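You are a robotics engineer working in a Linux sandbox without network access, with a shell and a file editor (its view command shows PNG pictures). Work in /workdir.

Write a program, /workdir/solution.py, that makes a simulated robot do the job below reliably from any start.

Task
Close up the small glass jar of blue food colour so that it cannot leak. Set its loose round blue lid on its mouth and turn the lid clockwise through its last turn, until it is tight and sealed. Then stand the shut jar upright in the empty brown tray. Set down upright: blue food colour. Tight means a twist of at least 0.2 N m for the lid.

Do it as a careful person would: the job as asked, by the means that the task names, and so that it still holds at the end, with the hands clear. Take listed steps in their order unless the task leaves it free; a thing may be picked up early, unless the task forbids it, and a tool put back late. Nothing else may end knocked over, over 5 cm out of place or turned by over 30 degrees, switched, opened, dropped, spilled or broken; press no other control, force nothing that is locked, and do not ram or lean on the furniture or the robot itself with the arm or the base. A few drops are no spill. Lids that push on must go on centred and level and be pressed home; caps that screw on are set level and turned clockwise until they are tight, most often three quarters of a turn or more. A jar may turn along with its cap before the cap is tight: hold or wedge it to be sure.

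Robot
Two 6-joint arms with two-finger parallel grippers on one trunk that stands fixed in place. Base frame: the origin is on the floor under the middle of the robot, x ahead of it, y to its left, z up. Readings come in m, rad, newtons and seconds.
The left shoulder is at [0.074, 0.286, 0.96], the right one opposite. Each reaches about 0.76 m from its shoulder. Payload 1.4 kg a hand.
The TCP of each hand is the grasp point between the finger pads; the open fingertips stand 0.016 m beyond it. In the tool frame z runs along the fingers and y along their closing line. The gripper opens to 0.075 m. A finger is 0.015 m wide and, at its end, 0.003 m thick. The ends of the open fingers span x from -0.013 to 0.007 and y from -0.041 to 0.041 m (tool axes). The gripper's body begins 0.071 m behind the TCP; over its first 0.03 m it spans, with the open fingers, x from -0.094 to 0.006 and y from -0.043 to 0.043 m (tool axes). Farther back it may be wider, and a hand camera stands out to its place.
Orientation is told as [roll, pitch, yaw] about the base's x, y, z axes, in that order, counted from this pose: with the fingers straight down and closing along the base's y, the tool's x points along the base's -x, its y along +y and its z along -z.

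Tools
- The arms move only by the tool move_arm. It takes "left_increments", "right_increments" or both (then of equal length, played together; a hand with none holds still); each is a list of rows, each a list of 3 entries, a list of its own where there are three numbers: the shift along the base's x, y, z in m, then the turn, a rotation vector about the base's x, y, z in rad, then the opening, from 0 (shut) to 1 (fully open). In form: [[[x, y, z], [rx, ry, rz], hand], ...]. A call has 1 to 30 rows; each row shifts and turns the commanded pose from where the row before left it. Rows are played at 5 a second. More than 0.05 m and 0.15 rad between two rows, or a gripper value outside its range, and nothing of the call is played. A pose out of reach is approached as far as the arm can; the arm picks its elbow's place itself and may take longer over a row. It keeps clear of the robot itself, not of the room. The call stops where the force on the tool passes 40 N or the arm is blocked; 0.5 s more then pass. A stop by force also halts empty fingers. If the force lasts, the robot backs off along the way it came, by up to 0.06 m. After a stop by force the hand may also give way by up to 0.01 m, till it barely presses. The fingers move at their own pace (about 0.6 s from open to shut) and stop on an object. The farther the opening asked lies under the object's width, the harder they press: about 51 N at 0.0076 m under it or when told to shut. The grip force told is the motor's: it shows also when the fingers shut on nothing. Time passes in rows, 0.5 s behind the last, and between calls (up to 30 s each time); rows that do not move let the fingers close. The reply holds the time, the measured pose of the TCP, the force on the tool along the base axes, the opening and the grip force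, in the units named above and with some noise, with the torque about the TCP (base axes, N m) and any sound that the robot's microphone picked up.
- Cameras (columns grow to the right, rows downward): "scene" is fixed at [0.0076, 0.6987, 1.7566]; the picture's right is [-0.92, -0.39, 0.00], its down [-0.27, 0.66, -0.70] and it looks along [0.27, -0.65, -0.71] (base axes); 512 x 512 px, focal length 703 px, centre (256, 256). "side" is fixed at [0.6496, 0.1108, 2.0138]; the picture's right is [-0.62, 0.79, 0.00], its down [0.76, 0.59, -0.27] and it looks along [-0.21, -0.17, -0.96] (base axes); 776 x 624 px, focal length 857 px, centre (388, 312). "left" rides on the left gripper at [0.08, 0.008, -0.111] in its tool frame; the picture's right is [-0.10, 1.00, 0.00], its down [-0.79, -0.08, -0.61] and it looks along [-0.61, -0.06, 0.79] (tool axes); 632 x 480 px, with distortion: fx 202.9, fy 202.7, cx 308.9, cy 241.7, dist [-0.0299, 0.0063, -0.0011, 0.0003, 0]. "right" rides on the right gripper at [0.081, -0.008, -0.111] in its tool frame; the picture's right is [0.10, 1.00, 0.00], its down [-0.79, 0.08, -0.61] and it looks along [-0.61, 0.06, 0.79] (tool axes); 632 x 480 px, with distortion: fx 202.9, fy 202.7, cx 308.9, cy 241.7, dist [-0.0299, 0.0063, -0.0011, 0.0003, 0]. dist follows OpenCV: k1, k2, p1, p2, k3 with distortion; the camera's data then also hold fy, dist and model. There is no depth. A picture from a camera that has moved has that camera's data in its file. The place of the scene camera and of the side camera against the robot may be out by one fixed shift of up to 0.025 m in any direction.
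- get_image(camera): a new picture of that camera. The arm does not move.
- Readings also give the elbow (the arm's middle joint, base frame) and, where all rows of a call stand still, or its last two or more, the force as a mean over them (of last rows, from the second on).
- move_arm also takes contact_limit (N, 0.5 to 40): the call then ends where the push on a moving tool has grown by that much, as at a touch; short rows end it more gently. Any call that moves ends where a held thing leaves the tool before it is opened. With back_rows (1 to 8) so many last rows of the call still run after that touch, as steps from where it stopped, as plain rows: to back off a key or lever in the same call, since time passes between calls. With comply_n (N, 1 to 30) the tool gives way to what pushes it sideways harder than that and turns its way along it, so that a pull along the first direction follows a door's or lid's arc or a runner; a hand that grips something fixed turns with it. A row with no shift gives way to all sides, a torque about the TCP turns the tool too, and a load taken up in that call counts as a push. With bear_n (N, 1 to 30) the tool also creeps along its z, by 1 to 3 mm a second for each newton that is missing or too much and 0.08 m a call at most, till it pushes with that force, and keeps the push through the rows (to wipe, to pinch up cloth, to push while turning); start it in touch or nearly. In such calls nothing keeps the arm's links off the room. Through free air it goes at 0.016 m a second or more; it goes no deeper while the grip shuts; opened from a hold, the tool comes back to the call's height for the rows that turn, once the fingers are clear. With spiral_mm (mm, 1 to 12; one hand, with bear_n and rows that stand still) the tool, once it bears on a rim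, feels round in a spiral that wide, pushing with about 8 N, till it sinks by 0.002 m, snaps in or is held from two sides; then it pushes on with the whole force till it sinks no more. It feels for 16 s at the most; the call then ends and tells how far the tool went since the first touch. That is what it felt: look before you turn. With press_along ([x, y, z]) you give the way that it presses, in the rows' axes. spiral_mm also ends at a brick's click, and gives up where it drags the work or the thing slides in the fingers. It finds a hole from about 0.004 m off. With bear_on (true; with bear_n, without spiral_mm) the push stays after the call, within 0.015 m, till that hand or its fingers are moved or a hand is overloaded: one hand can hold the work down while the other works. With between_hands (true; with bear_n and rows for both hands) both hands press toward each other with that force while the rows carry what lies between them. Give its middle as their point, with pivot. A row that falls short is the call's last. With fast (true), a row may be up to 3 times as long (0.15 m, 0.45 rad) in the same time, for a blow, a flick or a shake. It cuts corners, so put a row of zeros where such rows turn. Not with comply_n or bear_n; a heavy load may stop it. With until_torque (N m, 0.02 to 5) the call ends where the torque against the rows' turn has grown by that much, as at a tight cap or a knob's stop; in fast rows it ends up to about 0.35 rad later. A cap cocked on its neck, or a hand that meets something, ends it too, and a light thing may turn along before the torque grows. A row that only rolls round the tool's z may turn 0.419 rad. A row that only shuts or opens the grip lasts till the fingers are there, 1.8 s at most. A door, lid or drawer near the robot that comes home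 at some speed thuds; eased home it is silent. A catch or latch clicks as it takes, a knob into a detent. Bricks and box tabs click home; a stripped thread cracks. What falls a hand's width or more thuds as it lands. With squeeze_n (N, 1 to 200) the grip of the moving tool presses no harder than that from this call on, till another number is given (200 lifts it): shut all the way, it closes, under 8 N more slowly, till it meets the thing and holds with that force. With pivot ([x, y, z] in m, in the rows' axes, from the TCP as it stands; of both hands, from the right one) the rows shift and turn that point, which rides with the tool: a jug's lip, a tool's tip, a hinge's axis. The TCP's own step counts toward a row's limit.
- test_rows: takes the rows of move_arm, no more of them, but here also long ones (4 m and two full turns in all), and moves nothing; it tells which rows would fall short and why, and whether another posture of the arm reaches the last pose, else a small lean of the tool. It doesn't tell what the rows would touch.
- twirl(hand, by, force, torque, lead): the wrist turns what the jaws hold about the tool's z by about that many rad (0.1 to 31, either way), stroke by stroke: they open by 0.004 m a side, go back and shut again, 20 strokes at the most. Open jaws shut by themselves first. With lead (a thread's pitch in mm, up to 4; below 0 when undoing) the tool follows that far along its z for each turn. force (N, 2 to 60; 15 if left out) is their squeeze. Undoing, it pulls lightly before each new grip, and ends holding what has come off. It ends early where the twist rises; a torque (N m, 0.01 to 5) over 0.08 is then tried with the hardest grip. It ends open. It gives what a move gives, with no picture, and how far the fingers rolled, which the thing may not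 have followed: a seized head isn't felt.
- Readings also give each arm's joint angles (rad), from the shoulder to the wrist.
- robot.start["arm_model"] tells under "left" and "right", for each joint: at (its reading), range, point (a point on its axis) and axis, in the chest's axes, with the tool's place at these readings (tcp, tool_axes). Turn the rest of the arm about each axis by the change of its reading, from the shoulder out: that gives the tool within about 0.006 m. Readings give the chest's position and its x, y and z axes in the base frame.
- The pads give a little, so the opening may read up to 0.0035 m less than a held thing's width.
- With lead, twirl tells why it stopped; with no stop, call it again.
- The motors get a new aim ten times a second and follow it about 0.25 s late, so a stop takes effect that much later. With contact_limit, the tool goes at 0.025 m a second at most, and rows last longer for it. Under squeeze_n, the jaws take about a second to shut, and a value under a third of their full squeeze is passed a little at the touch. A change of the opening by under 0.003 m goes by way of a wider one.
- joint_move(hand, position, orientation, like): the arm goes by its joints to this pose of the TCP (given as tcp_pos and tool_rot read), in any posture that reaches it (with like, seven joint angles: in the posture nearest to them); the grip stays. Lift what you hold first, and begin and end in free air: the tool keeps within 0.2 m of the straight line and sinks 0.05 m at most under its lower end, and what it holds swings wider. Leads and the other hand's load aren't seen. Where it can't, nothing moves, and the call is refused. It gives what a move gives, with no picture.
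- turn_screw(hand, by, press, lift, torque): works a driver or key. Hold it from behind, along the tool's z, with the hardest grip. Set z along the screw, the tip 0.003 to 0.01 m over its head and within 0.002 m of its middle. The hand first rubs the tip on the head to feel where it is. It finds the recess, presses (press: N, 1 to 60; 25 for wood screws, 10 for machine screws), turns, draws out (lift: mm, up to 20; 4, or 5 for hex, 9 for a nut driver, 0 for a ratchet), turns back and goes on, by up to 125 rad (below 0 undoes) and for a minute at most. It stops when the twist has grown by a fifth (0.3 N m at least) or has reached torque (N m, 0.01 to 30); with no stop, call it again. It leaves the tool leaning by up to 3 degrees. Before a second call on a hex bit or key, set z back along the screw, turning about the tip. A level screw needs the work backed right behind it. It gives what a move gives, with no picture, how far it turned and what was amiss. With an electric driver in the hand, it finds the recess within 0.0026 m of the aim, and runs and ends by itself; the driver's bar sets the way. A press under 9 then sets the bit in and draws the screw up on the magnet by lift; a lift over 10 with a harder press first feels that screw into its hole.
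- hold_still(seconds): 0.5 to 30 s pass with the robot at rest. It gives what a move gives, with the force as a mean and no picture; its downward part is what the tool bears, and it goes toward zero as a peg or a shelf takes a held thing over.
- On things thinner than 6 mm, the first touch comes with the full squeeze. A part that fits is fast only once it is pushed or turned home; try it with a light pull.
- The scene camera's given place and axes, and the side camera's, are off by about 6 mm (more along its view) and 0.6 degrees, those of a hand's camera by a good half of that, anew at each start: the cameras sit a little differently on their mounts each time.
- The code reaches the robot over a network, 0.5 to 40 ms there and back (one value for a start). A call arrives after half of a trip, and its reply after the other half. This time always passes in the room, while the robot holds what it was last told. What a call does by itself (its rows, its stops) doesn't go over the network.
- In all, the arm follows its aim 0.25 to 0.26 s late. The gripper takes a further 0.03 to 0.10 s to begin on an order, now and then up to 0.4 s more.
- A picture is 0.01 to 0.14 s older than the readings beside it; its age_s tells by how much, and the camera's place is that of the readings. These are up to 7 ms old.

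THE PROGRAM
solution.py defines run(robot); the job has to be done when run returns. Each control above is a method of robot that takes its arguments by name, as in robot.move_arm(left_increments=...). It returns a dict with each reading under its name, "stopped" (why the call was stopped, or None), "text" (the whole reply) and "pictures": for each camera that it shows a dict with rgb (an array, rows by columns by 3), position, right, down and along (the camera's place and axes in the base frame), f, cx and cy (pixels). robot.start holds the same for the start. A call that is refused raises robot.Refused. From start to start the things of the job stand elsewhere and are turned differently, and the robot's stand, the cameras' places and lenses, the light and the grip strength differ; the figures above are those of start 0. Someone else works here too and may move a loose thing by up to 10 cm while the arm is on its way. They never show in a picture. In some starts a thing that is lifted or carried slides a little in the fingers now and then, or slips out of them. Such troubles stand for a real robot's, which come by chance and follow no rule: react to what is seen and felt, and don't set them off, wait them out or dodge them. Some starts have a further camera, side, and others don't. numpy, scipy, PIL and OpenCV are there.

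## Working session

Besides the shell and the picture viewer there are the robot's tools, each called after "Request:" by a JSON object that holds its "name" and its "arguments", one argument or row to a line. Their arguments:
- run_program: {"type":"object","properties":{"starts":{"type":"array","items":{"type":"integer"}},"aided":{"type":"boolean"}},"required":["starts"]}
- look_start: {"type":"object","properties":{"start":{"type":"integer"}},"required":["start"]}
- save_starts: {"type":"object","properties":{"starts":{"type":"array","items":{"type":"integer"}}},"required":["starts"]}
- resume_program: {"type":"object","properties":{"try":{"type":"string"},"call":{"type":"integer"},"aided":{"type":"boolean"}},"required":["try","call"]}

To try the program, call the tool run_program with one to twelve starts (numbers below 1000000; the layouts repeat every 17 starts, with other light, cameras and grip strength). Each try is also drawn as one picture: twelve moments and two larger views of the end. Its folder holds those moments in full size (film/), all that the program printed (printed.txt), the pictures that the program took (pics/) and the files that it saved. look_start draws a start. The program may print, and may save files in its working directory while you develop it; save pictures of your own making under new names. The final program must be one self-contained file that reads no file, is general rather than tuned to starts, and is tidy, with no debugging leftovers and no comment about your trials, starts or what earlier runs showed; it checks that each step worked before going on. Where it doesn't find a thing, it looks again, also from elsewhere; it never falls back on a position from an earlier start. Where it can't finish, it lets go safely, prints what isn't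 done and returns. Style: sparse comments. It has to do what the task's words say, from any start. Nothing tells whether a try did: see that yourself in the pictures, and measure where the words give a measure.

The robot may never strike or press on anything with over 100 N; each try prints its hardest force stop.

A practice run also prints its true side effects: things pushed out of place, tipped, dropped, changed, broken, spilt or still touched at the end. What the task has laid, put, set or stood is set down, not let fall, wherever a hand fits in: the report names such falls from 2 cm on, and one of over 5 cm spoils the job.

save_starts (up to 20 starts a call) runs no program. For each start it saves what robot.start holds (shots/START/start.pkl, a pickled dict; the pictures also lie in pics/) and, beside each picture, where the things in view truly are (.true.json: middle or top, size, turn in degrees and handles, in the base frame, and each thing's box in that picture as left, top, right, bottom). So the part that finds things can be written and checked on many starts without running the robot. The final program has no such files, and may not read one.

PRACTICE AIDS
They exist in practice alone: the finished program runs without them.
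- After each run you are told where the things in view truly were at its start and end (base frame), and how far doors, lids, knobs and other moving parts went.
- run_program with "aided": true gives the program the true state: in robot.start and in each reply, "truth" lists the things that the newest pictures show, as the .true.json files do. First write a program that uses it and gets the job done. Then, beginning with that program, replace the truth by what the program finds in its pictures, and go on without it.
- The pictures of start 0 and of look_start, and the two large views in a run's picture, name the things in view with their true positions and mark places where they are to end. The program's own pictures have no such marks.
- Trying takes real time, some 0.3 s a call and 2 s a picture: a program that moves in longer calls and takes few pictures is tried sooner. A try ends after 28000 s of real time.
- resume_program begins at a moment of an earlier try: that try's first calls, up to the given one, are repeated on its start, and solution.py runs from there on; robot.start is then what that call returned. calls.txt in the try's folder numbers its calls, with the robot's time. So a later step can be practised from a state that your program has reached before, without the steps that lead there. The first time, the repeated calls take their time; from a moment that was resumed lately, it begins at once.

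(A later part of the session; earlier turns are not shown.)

```bash
cd /workdir; ls; ls src; wc -l src/*; ls runs | tail -20
```

```text
dev
mont.py
pics
runs
shots
solution.py
src
src_015
src_018
start0
summ.py
v
a_head.py
b_arm.py
c_shape.py
d_see.py
e_find.py
f_plan.py
g_scene.py
h_job.py
   72 src/a_head.py
  234 src/b_arm.py
   47 src/c_shape.py
  295 src/d_see.py
  198 src/e_find.py
  248 src/f_plan.py
  247 src/g_scene.py
  342 src/h_job.py
 1683 total
017_start2
017_start3
017_start4
017_start5
017_start6
017_start7
018_start0
019_start0
019_start1
019_start2
019_start3
020_start0
021_start1
021_start2
021_start3
021_start4
021_start5
021_start6
021_start7
021_start8
```

```bash
cd /workdir; cat src/a_head.py src/b_arm.py src/c_shape.py src/d_see.py
```

```text
"""Cap the jar of blue food colour and stand it in the empty brown tray.

The right hand holds the jar low and flat near the table's edge, where its camera can hang
clear. The left hand seats the lid, turns it tight in strokes and carries the jar to the tray.
All cameras are registered on the pattern of the tablecloth.
"""
import copy
import itertools
from collections import namedtuple

import cv2
import numpy as np
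from scipy.optimize import least_squares
from scipy.spatial.distance import cdist
from scipy.spatial.transform import Rotation

TABLE = 0.76
JAR_R, JAR_H, NECK_R, LIQUID_H = 0.0215, 0.100, 0.0162, 0.052
LID_R, LID_H, SEATED = 0.0195, 0.018, 0.0875
TRAY_HALF, TRAY_RIM, TRAY_FLOOR = np.array([0.1055, 0.146]), 0.017, 0.003
OPEN = 0.075
PAD = np.array([0.0, 0.0, 0.006])
UP = np.array([0.0, 0.0, 1.0])
DOWN = np.diag([-1.0, 1.0, -1.0])
rad = np.radians
norm = np.linalg.norm


class Trouble(Exception):
    """A step did not work."""


def rot(vector):
    return Rotation.from_rotvec(vector).as_matrix()


def rotvec(matrix):
    return Rotation.from_matrix(matrix).as_rotvec()


def about(axis, angle):
    angle = np.asarray(angle, float)
    i, j = (axis + 1) % 3, (axis + 2) % 3
    m = np.zeros(angle.shape + (3, 3))
    m[..., axis, axis] = 1
    m[..., i, i] = m[..., j, j] = np.cos(angle)
    m[..., j, i] = np.sin(angle)
    m[..., i, j] = -np.sin(angle)
    return m


def aimed(heading, tilt):
    """Tool axes with a level closing line and the fingers tilted from straight down."""
    return about(2, heading) @ about(1, -np.asarray(tilt)) @ DOWN


def level(heading):
    return np.stack([np.cos(heading), np.sin(heading), np.zeros_like(heading)], -1)


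def heading_of(axes):
    return np.arctan2(-axes[0, 1], axes[1, 1])


def at(place, height):
    return np.array([place[0], place[1], TABLE + height])


def wrap(angle):
    return (angle + np.pi) % (2 * np.pi) - np.pi


class Kinematics:
    """Closed-form model of one arm: base turn, three pitches, wrist yaw and roll."""

    def __init__(self, start, name):
        model, used = start["arm_model"][name], [0, 1, 3, 4, 5, 6]
        chest, origin = np.array(start["chest axes"]), np.array(start["chest position"])
        points = np.array(model["point"])[used] @ chest + origin
        axes = np.array(model["axis"])[used] @ chest
        tcp = np.array(model["tcp"]) @ chest + origin
        tool = Rotation.from_matrix((np.array(model["tool_axes"]) @ chest).T).as_matrix()
        wrist = points[5] + axes[5] * ((points[4] - points[5]) @ axes[5])
        self.base = points[0] * [1, 1, 0]
        self.tcp = (tcp - wrist) @ tool
        turn = np.arctan2(*(wrist - self.base)[1::-1])
        flat = (np.vstack([points[1:4], wrist]) - self.base) @ about(2, turn)
        pitch = self.wrist_angles(turn, tool)[0]
        self.shoulder = flat[0] * [1, 0, 1]
        self.upper, self.fore = norm(np.diff(flat[:3], axis=0), axis=1)
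        self.link = ((flat[3] - flat[2]) * [1, 0, 1]) @ about(1, pitch)
        q = self.solve(tcp, tool)
        sign = np.sign(np.sum(self.forward(q)[3] * axes, axis=1))
        span = np.array(model["range"])[used] - np.array(model["at"])[used, None]
        self.low, self.high = np.sort(q[:, None] + sign[:, None] * span, axis=1).T

    @staticmethod
    def wrist_angles(turn, axes):
        m = DOWN @ about(2, -turn) @ axes
        return (np.arctan2(m[..., 0, 2], m[..., 2, 2]), np.arcsin(np.clip(-m[..., 1, 2], -1, 1)),
                np.arctan2(m[..., 1, 0], m[..., 1, 1]))

    def solve(self, place, axes):
        wrist = place - axes @ self.tcp - self.base
        turn = np.arctan2(wrist[..., 1], wrist[..., 0])
        pitch, yaw, roll = self.wrist_angles(turn, axes)
        back = about(1, pitch) @ self.link + self.shoulder
        out = np.hypot(wrist[..., 0], wrist[..., 1]) - back[..., 0]
        up = wrist[..., 2] - back[..., 2]
        a, b = self.upper, self.fore
        elbow = np.arccos(np.clip((out ** 2 + up ** 2 - a * a - b * b) / (2 * a * b), -1, 1))
        lift = np.arctan2(-up, out) - np.arctan2(b * np.sin(elbow), a + b * np.cos(elbow))
        return np.stack([turn, lift, elbow, pitch - lift - elbow, yaw, roll], -1)

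    def forward(self, q):
        """TCP, tool axes, and a point and an axis for each joint."""
        turn = about(2, q[0])
        upper, fore, hand = turn @ about(1, np.cumsum(q[1:4]))
        shoulder = self.base + turn @ self.shoulder
        elbow = shoulder + self.upper * upper[:, 0]
        end = elbow + self.fore * fore[:, 0]
        wrist = end + hand @ self.link
        axes = hand @ DOWN @ about(0, q[4]) @ about(2, q[5])
        side = turn[:, 1]
        return (wrist + axes @ self.tcp, axes, np.array([self.base, shoulder, elbow, end, wrist, wrist]),
                np.array([UP, side, side, side, -hand[:, 0], axes[:, 2]]))

    def jacobian(self, q, point):
        points, axes = self.forward(q)[2:]
        return np.vstack([np.cross(axes, point - points).T, axes.T])

    def room(self, q):
        """How far the joints are from their ends (rad); a straight elbow counts as an end."""
        room = np.minimum(q - self.low, self.high - q)
        room[..., 2] = 0.4 * np.minimum(q[..., 2] - 0.1, self.high[2] - q[..., 2])
        return room.min(-1)

    def bearing(self, place):
        return np.arctan2(place[1] - self.base[1], place[0] - self.base[0])


class Hand:
    """Drives one soft arm. Poses are true ones: the readings with their offsets applied."""

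    STIFFNESS = np.array([80.0, 80.0, 80.0, 10.0, 10.0, 10.0])
    PLAY = rad([0.24, 0.68, 0.38, 0.45, 0.28, 0.28])

    def __init__(self, robot, name, reading):
        self.robot, self.name, self.reading = robot, name, reading
        self.arm = Kinematics(robot.start, name)
        self.shift, self.twist = np.zeros(3), np.eye(3)
        self.mount, self.held = np.zeros(3), None
        self.command = self.read()
        self.opening = min(self.gap, OPEN)
        self.sag, self.side, self.weight = np.zeros(6), np.zeros(6), 0.0

    def read(self):
        angles = Rotation.from_euler("xyz", self.reading[self.name + "_tool_rot"])
        return np.array(self.reading[self.name + "_tcp_pos"]), angles.as_matrix() @ DOWN

    def refresh(self, seconds=0.5):
        self.reading.update(self.robot.hold_still(seconds=seconds))

    @property
    def pose(self):
        place, axes = self.read()
        return place + self.shift, axes @ self.twist

    @property
    def gap(self):
        return self.reading[self.name + "_finger_gap"]

    @property
    def q(self):
        return self.arm.solve(*self.read())

    def carried(self):
        """Where the held thing's foot is."""
        place, axes = self.pose
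        return place + axes @ self.held.foot

    def joints(self, place, axes):
        return self.arm.solve(place - self.shift, axes @ self.twist.T)

    def bearing_load(self, q, push=None):
        """The pose to command for these joints, so that the arm bears its load and pushes with a force at the TCP."""
        force = self.weight * UP + (0 if push is None else push)
        q = q + self.sag + force @ self.arm.jacobian(q, self.arm.forward(q)[0])[:3] / self.STIFFNESS
        return self.arm.forward(np.clip(q, self.arm.low + 0.01, self.arm.high - 0.01))[:2]

    def allows(self, path):
        """Whether the robot would go through these joint positions without falling short."""
        poses = [self.command] + [self.bearing_load(q) for q in path[::-(len(path) // 30 + 1)][::-1]]
        rows = [[(b[0] - a[0]).tolist(), rotvec(b[1] @ a[1].T).tolist(), self.opening / OPEN]
                for a, b in zip(poses, poses[1:])]
        return f"{self.name} hand would fall short" not in self.robot.test_rows(**{self.name + "_increments": rows})

    def send(self, targets, push=None):
        rows = []
        for q in targets:
            place, axes = self.bearing_load(q, push)
            shift, turn = place - self.command[0], rotvec(axes @ self.command[1].T)
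            n = int(max(norm(shift) / 0.048, norm(turn) / 0.145)) + 1
            rows += [[(shift / n).tolist(), (turn / n).tolist(), self.opening / OPEN]] * n
            self.command = place, axes
        for first in range(0, len(rows), 30):
            reply = self.robot.move_arm(**{self.name + "_increments": rows[first:first + 30]})
            self.reading.update(reply)
            if reply["stopped"] or "out of reach" in reply["text"]:
                self.refresh()
                self.command, self.side = self.bearing_load(self.q), np.zeros(6)
                raise Trouble(f"the {self.name} arm stopped short ({reply['stopped'] or 'out of reach'})")

    def follow(self, path, push=None):
        """Go along joint positions, leading each joint by its friction."""
        start = last = self.q
        targets = []
        for q in path:
            if self.arm.room(q) < -0.03:
                raise Trouble(f"a pose is out of the {self.name} arm's reach")
            self.side = np.clip(0.7 * self.side + (q - last) / rad(0.25), -1, 1)
            targets.append(q + self.side * self.PLAY)
            last = q
        self.send(targets, push)
        if push is None:
            steady = (np.abs(self.side) > 0.95) & (np.abs(last - start) > rad(1.5))
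            self.sag += 0.5 * steady * np.clip(last - self.q, -0.02, 0.02)

    def lower(self, reach):
        """Go straight down until something bears the hand; says whether it did."""
        place, axes = self.pose
        heights = [place[2]]
        for drop in np.arange(0.003, reach + 0.012, 0.003):
            self.follow([self.joints(place - drop * UP, axes)], np.zeros(3))
            heights.append(self.pose[0][2])
            if len(heights) > 4 and heights[-4] - heights[-1] < 0.002:
                return True
        return False

    def line(self, place, axes=None, speed=0.12, push=None):
        place0, axes0 = self.pose
        turn = np.zeros(3) if axes is None else rotvec(axes @ axes0.T)
        n = int(max(norm(place - place0) / (0.2 * speed), norm(turn) / 0.1)) + 1
        steps = np.linspace(0, 1, n + 2)[1:]
        steps = 0.5 * steps + 0.25 * (1 - np.cos(np.pi * steps))
        self.follow([self.joints(place0 + t * (place - place0), rot(t * turn) @ axes0) for t in steps], push)

    def route(self, poses):
        """Joint positions that lead through the poses."""
        path = [self.q]
        for pose in poses:
            end = self.joints(*pose)
            far = norm(self.arm.forward(end)[0] - self.arm.forward(path[-1])[0])
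            path += list(np.linspace(path[-1], end, int(max(np.abs(end - path[-1]).max() / 0.1, far / 0.028)) + 3)[1:])
        return path[1:]

    def pose_at(self, q):
        place, axes = self.arm.forward(q)[:2]
        return place + self.shift, axes @ self.twist

    def settle(self, place, axes, within=0.0015, tries=6):
        goal = self.joints(place, axes)
        lever = norm(self.arm.jacobian(goal, place)[:3], axis=0) + 0.05
        lead = np.zeros(6)
        for _ in range(tries):
            if norm(self.pose[0] - place) < within and norm(rotvec(self.pose[1] @ axes.T)) < 0.015:
                break
            error = goal - self.q
            wanted = np.sign(error) * (np.abs(error) * lever > 0.4 * within)
            lead = np.where(wanted * lead > 0, lead + 0.3 * wanted, 0.75 * wanted)
            self.side = np.clip(lead, -1, 1)
            self.send([np.where(wanted, goal, self.q) + lead * self.PLAY])
        return norm(self.pose[0] - place)

    def aim(self, place, within=0.0004):
        """Trim the wrist until the shoulder alone would lower the TCP onto the place; returns that turn."""
        lead = np.zeros(2)
        for _ in range(14):
            q = self.q
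            rates = self.arm.jacobian(q, self.read()[0])[:3, [1, 3, 4]]
            turns = np.linalg.solve(rates, place - self.pose[0])
            miss = turns[1:] * norm(rates[:2, 1:], axis=0)
            if norm(miss) < within:
                break
            wanted = np.sign(miss) * (np.abs(miss) > 0.6 * within)
            lead = np.where(wanted * lead > 0, lead + 0.2 * wanted, 0.6 * wanted)
            q[3:5] += np.abs(wanted) * turns[1:] + lead * self.PLAY[3:5]
            self.send([q])
        self.side = np.zeros(6)
        return turns[0]

    def relax(self):
        self.side = np.zeros(6)
        self.send([self.q])

    def grip(self, opening, squeeze=200):
        self.opening = opening
        still = [[0, 0, 0], [0, 0, 0], opening / OPEN]
        for _ in range(4):
            before = self.gap
            self.reading.update(self.robot.move_arm(**{self.name + "_increments": [still]}, squeeze_n=squeeze))
            if abs(self.gap - opening) < 0.002 or abs(self.gap - before) < 0.0005:
                break
        return self.gap


def hand_balls():
    """Balls (x, y, z, radius, finger side) that fill a shut hand, in tool axes."""
    balls = []
    for z in np.arange(0.013, -0.072, -0.0075):
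        front = np.interp(z, [-0.066, -0.035, 0.0135], [-0.094, -0.042, -0.008])
        half = np.interp(z, [-0.058, -0.035, -0.0135, 0.013], [0.0135, 0.008, 0.004, 0.002])
        count = int((0.007 - front) / max(1.3 * half, 0.006)) + 1
        for x in np.linspace(front + 0.8 * half, 0.007 - 0.7 * half, count):
            balls += [[x, side * half, z, half, side] for side in (1, -1)]
    for x, y in itertools.product(np.linspace(-0.082, -0.004, 6), np.linspace(-0.037, 0.037, 6)):
        balls.append([x, y, -0.084, 0.012, 0])
    balls += [[-0.044, 0, z, 0.031, 0] for z in np.arange(-0.115, -0.2, -0.016)]
    balls += [[x, 0, -0.128, 0.008, 0] for x in np.arange(0, 0.075, 0.012)]
    return np.array(balls + [[-0.082, 0, -0.11, 0.017, 0], [0.085, 0, -0.117, 0.02, 0]])


BALLS = hand_balls()
RADII = np.r_[BALLS[:, 3], np.full(9, 0.037), 0.046, 0.04, 0.037, 0.037]
ARM_ROOM = np.r_[np.where(BALLS[:, 4], 0.001, 0.015), np.full(13, 0.015)]
PLATE_MIDDLE, PLATE_HALF = np.array([0.043, 0.0, 0.823]), np.array([0.123, 0.43, 0.033])
PLATE_BALLS = np.array([[x, y, 0.823] for x in np.linspace(-0.05, 0.135, 6) for y in np.linspace(-0.4, 0.4, 28)])


def body(arm, place, axes, gap):
    """Centres and radii of balls that fill a hand, its wrist and its forearm."""
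    local = BALLS[:, :3] + np.outer(BALLS[:, 4], [0, gap / 2, 0])
    joints, hinges = arm.forward(arm.solve(place, axes))[2:]
    forearm = np.linspace(joints[2] + 0.24 * np.cross(joints[3] - joints[2], hinges[2]), joints[3], 9)
    motor = joints[4] - np.outer([0.045, 0.075], hinges[4])
    return np.vstack([place + local @ axes.T, forearm, joints[3:5], motor]), RADII


def upper_arm(arm, q):
    joints = arm.forward(q)[2]
    return np.vstack([np.linspace(joints[1], joints[2], 10), joints[2]]), np.r_[np.full(10, 0.045), 0.062]


def box_distance(points, half):
    out = np.abs(points) - half
    return norm(np.maximum(out, 0), axis=-1) + np.minimum(out.max(-1), 0)


def can_distance(points, place, radius, height):
    flat = np.stack([norm(points[..., :2] - place[:2], axis=-1), points[..., 2] - TABLE - height / 2], -1)
< truncated lines 351-355 >
...ELLS), -0.5 + CELL * np.arange(CELLS), [TABLE],
                            indexing="ij"), -1)[:, :, 0]


def cell(points):
    return (np.asarray(points)[..., :2] - GRID[0, 0, :2]) / CELL


def sample(image, pixels, how=cv2.INTER_LINEAR):
    flat = pixels.reshape(-1, pixels.shape[-2], 2).astype(np.float32)
    return cv2.remap(image, flat, None, how).reshape(pixels.shape[:-1] + image.shape[2:])


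def blur(image, sigma):
    return cv2.GaussianBlur(np.asarray(image, np.float32), (0, 0), sigma)


def ramp(value, low, high):
    return np.clip((value - low) / (high - low), 0, 1).astype(np.float32)


def disc(radius):
    return cv2.getStructuringElement(cv2.MORPH_ELLIPSE, (2 * radius + 1,) * 2)


class View:
    """A picture, its camera and what its colours suggest."""

    def __init__(self, picture, hand=None):
        self.rgb = np.ascontiguousarray(picture["rgb"])
        self.place = np.array(picture["position"], float)
        self.axes = Rotation.from_matrix(np.array([picture[k] for k in ("right", "down", "along")]).T).as_matrix()
        self.focal = np.array([picture["f"], picture.get("fy", picture["f"])])
        self.centre = np.array([picture["cx"], picture["cy"]]) - 0.5
        self.dist = np.array(picture.get("dist", np.zeros(5)), float)
        self.hand, self.told = hand, (self.place, self.axes)
        if hand:
            self.told = hand.read()
            self.inside = (self.place - self.told[0]) @ self.told[1] + hand.mount, self.told[1].T @ self.axes
            place, axes = hand.pose
            self.place, self.axes = place + axes @ self.inside[0], axes @ self.inside[1]
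        self.open_depth = np.full(self.rgb.shape[:2], 9 * (self.place[2] > TABLE + 0.015), np.float32)
        self.colour = blur(self.rgb, 0.6)
        red, green, blue = np.log(self.colour + 8).transpose(2, 0, 1)
        self.pattern = np.dstack([red - green, 0.5 * green])
        self.blue = ramp(blue - np.maximum(red + 0.2, green), 0.1, 0.3) * ramp(green - red, 0.0, 0.2)
        self.cloth = ramp(green - blue, 0.12, 0.3) * ramp(np.maximum(red, green), 3.8, 4.2)
        self.solid = ramp(green - blue, 0.55, 0.3)
        self.patches = np.dstack([self.cloth, 2 * self.cloth * ramp(red - green, -0.25, -0.05)])
        self.brown = ramp(red - green, 0.15, 0.35) * ramp(green - blue, 0.1, -0.02) * ramp(red, 5.2, 4.9)

    def remount(self, mount):
        self.inside = self.inside[0] + mount, self.inside[1]
        self.place = self.place + self.told[1] @ mount

    def project(self, points, place=None, axes=None):
        seen = (points - (self.place if place is None else place)) @ (self.axes if axes is None else axes)
        x, y = np.moveaxis(np.clip(seen[..., :2] / np.maximum(seen[..., 2:], 1e-5), -2.5, 2.5), -1, 0)
        k1, k2, p1, p2, k3 = self.dist
        r = x * x + y * y
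        scale = 1 + r * (k1 + r * (k2 + r * k3))
        return np.stack([x * scale + 2 * p1 * x * y + p2 * (r + 2 * x * x),
                         y * scale + 2 * p2 * x * y + p1 * (r + 2 * y * y)], -1) * self.focal + self.centre

    def rays(self, pixels):
        if not len(pixels):
            return np.zeros((0, 3))
        flat = cv2.undistortPoints(((pixels - self.centre) / self.focal)[:, None], np.eye(3), self.dist)[:, 0]
        return np.c_[flat, np.ones(len(flat))]

    def offsets(self, place, axes):
        """Shift and own-axes turn from the told pose (of the TCP, for a hand's camera) to this one."""
        if self.hand:
            axes = axes @ self.inside[1].T
            place = place - axes @ self.inside[0]
        return np.r_[place - self.told[0], rotvec(self.told[1].T @ axes)]

    def depth(self, points):
        return (points - self.place) @ self.axes[:, 2]

    def hide(self, centres, radii):
        """Mark what these balls cover."""
        depths, pixels = self.depth(centres), self.project(centres)
        cover = np.full_like(self.open_depth, 9)
        for k in np.argsort(-depths):
            if depths[k] > radii[k] + 0.015:
                size = self.focal[0] * radii[k] / depths[k] + 2 + 2 * (depths[k] > 0.3)
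                cv2.circle(cover, tuple(int(v) for v in pixels[k].round()), int(size), float(depths[k]), -1)
        self.open_depth = np.minimum(self.open_depth, cover)

    def shows(self, points, pixels):
        return sample(self.open_depth, pixels, cv2.INTER_NEAREST) > np.maximum(self.depth(points), 0.03)

    def ortho(self, image, height=0.0):
        """An image laid on a level plane, and how finely each cell is seen."""
        points = GRID + height * UP
        pixels = self.project(points)
        a, b = np.gradient(pixels, axis=(0, 1))
        detail = np.abs(a[..., 0] * b[..., 1] - a[..., 1] * b[..., 0]) * self.shows(points, pixels)
        detail *= self.place[2] > TABLE + height + 0.01
        return sample(image, pixels), np.where(detail > 0.12, np.minimum(detail, 2), 0).astype(np.float32)

    def coverage(self):
        cloth, detail = self.ortho(self.cloth)
        return np.sum(cloth * np.minimum(detail, 0.6))

    def texture(self):
        pattern, detail = self.ortho(self.pattern)
        seen = (detail > 0)[..., None]
        pattern = pattern * seen
        return (blur(pattern, 0.7) / (blur(seen, 0.7)[..., None] + 1e-4)
                - blur(pattern, 6) / (blur(seen, 6)[..., None] + 1e-4)) * seen, detail


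def peak(scores):
    """Place of the highest score, finer than a cell; None on the border."""
    i, j = np.unravel_index(scores.argmax(), scores.shape)
    if not (0 < i < scores.shape[0] - 1 and 0 < j < scores.shape[1] - 1):
        return None
    return np.array([i, j]) + [(a - c) / (2 * (a - 2 * b + c) - 1e-9)
                               for a, b, c in (scores[i - 1:i + 2, j], scores[i, j - 1:j + 2])]


class Cloth:
    """A map of the tablecloth, on which every camera finds its true pose."""

    def __init__(self, views):
        self.views = [max(views, key=lambda view: view.coverage() * (0.25 if view.hand else 1))]
        self.fuse()
        for view in views + views:
            if view not in self.views and self.search(view):
                self.views.append(view)
                self.fuse()
                if self.views[0].hand:
                    self.adjust()
        for _ in range(2):
            self.adjust()

    def fuse(self):
        total, weights, cover, seen = 0, 1e-6, 0, 1e-6
        for view in self.views:
            texture, detail = view.texture()
            patches = view.ortho(view.patches)[0]
            cloth = cv2.morphologyEx(patches[..., 0] * (detail > 0), cv2.MORPH_CLOSE, disc(5))
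            weight = blur(cv2.erode(cloth, disc(4)), 2) * detail
            total, weights = total + texture * weight[..., None], weights + weight
            cover, seen = cover + np.dstack([cloth, patches[..., 1]]) * detail[..., None], seen + detail
        self.texture = (total / weights[..., None]).astype(np.float32)
        self.patches, self.known = blur(cover / seen[..., None], 3), cv2.erode(seen, disc(6)) > 0.1
        self.bare = cover[..., 0] / seen
        inner = cv2.erode(((self.bare > 0.4) & (weights > 0.05)).astype(np.uint8), disc(10)) > 0
        if not inner.any():
            raise Trouble("the tablecloth is not in view")
        corners = inner * sum(cv2.cornerMinEigenVal(self.texture[..., k].copy(), 15) for k in (0, 1))
        self.marks = np.argwhere((corners == cv2.dilate(corners, disc(5))) & (corners > np.median(corners[inner])))

    def match(self, view, reach, half=12):
        """Points of the map and the pixels where the view shows them."""
        texture, detail = view.texture()
        found, points, wide = [], [], half + reach
        for number, (i, j) in enumerate(self.marks):
            patch = np.s_[i - half:i + half + 1, j - half:j + half + 1]
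            if min(i, j) < wide or max(i, j) >= CELLS - wide or np.mean(detail[patch] > 0) < 0.93:
                continue
            scores = cv2.matchTemplate(texture[i - wide:i + wide + 1, j - wide:j + wide + 1],
                                       self.texture[patch], cv2.TM_CCOEFF_NORMED)
            best = peak(scores) if scores.max() > 0.65 else None
            if best is not None:
                found.append(number)
                points.append(GRID[i, j] + CELL * np.r_[best - reach, 0])
        return np.array(found, int), view.project(np.reshape(points, (-1, 3)))

    def search(self, view):
        """Register a view whose direction may be several degrees out."""
        place, axes = view.place, view.axes
        near = self.known & (cv2.dilate(view.ortho(view.cloth)[1], disc(15)) > 0.2)
        points, wanted = GRID[::6, ::6][near[::6, ::6]], self.patches[::6, ::6][near[::6, ::6]]
        if len(points) < 50:
            return False
        image = np.dstack([view.patches, view.open_depth > 8])
        pivot = view.told[0]

        def agreement(turn):
            found = sample(image, view.project(points, pivot + rot(turn) @ (place - pivot), rot(turn) @ axes)[None])[0]
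            a, b = found[found[:, 2] > 0.9, :2], wanted[found[:, 2] > 0.9]
            if len(a) < 30:
                return 0
            a, b = a - a.mean(axis=0), b - b.mean(axis=0)
            return np.sum(a * b) / (norm(a) * norm(b) + 10) - 2 * turn @ turn

        turn = np.zeros(3)
        for step, count in ((2.5, 3), (0.8, 2)) if view.hand else ((0.8, 3),):
            turn = max(turn + rad(step) * np.array(list(itertools.product(range(-count, count + 1), repeat=3))),
                       key=agreement)
        view.place, view.axes = pivot + rot(turn) @ (place - pivot), rot(turn) @ axes
        if self.register(view, (14, 6, 4), tolerance=3):
            return True
        view.place, view.axes = place, axes
        return False

    def register(self, view, reaches, slack=(0.03, 0.1), tolerance=1.5):
        """Move the view's camera to where the cloth says that it is."""
        place, axes = view.place, view.axes
        x = np.zeros(6)

        def errors(x):
            pixels = view.project(points, place + x[:3], rot(x[3:]) @ axes)
            return (pixels - seen).ravel()

        for reach in reaches:
            found, seen = self.match(view, reach)
            points = GRID[tuple(self.marks[found].T)]
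            if len(found) < 6:
                break
            for scale in (8, 3, 1) if reach > 10 else (2, 0.7):
                x = least_squares(lambda x: np.r_[np.arcsinh(errors(x) / scale) * scale, x / np.repeat(slack, 3)], x,
                                  loss="cauchy", f_scale=scale, x_scale=0.01, xtol=1e-4).x
            view.place, view.axes = place + x[:3], rot(x[3:]) @ axes
        else:
            good = norm(errors(x).reshape(-1, 2), axis=1) < tolerance
            if good.sum() >= max(6, 0.5 * len(good)) and norm(points[good].std(axis=0)) > 0.04:
                return True
        view.place, view.axes = place, axes
        return False

    def adjust(self):
        """Fit all cameras and the map together, held by what the robot reads."""
        matches = [self.match(view, 4) for view in self.views]
        rays = [view.rays(pixels) for view, (_, pixels) in zip(self.views, matches)]
        hands = sorted({view.hand.name for view in self.views if view.hand})

        def errors(x):
            poses, out = [], []
            sums = np.zeros((len(self.marks), 4)) + [0, 0, 0, 1e-9]
            for view, step, ray, (found, _) in zip(self.views, x.reshape(-1, 6), rays, matches):
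                place, axes = view.place + step[:3], rot(step[3:]) @ view.axes
                along = ray @ axes.T
                hits = place + along * ((TABLE - place[2]) / along[:, 2:])
                weight = view.focal[0] ** 2 * (place[2] - TABLE) / norm(hits - place, axis=1) ** 3
                sums[found] += np.c_[hits, np.ones(len(hits))] * weight[:, None]
                poses.append((place, axes))
            for view, pose, (found, pixels) in zip(self.views, poses, matches):
                miss = (view.project(sums[found, :3] / sums[found, 3:], *pose) - pixels).ravel()
                out.append(np.tanh(miss / 0.8))
            offsets = np.array([view.offsets(*pose) for view, pose in zip(self.views, poses)])
            owners = np.array([view.hand.name if view.hand else "" for view in self.views])
            out.append(offsets[owners == ""] / np.repeat([0.015, 0.008], 3))
            for name in hands:
                mean = offsets[owners == name].mean(axis=0)
                out += [mean / np.repeat([0.004, 0.05], 3), (offsets[owners == name] - mean) / np.repeat([0.002, 0.007], 3)]
            return np.concatenate([part.ravel() for part in out])

        x = least_squares(errors, np.zeros(6 * len(self.views)), x_scale=0.01, max_nfev=8).x
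        for view, step in zip(self.views, x.reshape(-1, 6)):
            view.place, view.axes = view.place + step[:3], rot(step[3:]) @ view.axes
        self.fuse()


def edges(image, pixels, normals, reach, signed=False):
    """The strongest edge across each outline pixel, and its strength."""
    steps = np.arange(-reach - 0.5, reach + 0.6, 0.25)
    profile = sample(image, pixels[:, None] + steps[:, None] * normals[:, None])
    slope = profile[:, 4:] - profile[:, :-4]
    slope = slope if signed else norm(slope, axis=-1)
    best = (slope * (1 - 0.3 * (steps[2:-2] / reach) ** 2)).argmax(axis=1)
    return pixels + normals * steps[2:-2][best, None], slope.max(axis=1)


def across(view, points, tangents):
    """Pixels of points on an outline, and the outline's normals there."""
    pixels = view.project(points)
    along = view.project(points + 1e-4 * tangents) - pixels
    return pixels, along[:, ::-1] * [1, -1] / (norm(along, axis=1, keepdims=True) + 1e-12)


def find_mount(hand, views):
    """How far the hand's camera sits from its told place, from the outline of the open fingers."""
    corners = np.array([[-40.3, 0, -35], [-7.3, 0, 13.5], [5, 0.1, 15.1], [7, 2, 13.5], [7, 7, -13.5], [7, 16.1, -35]])
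    corners = corners / 1000 + [0, hand.gap / 2, 0]
    points = np.vstack([np.linspace(a, b, 2 * n + 1)[1::2] for a, b, n in zip(corners, corners[1:], (14, 3, 2, 8, 10))])
    tangents = np.repeat(np.diff(corners, axis=0), (14, 3, 2, 8, 10), axis=0)
    points, tangents = np.vstack([points, points * [1, -1, 1]]), np.vstack([tangents, tangents * [-1, 1, -1]])
    image = blur(np.mean([view.rgb for view in views], axis=0).max(axis=2), 0.6)
    camera = copy.copy(views[0])
    camera.place, camera.axes = camera.inside
    mount = np.zeros(3)
    for reach in (12, 6, 3, 2):
        pixels, normals = across(camera, points - mount, tangents)
        found = edges(image, pixels, normals, reach, signed=True)[0]
        mount = least_squares(lambda x: np.sum((camera.project(points - x) - found) * normals, axis=1), mount,
                              loss="cauchy", x_scale=0.001).x
    return mount if norm(mount) < 0.018 else np.zeros(3)
```

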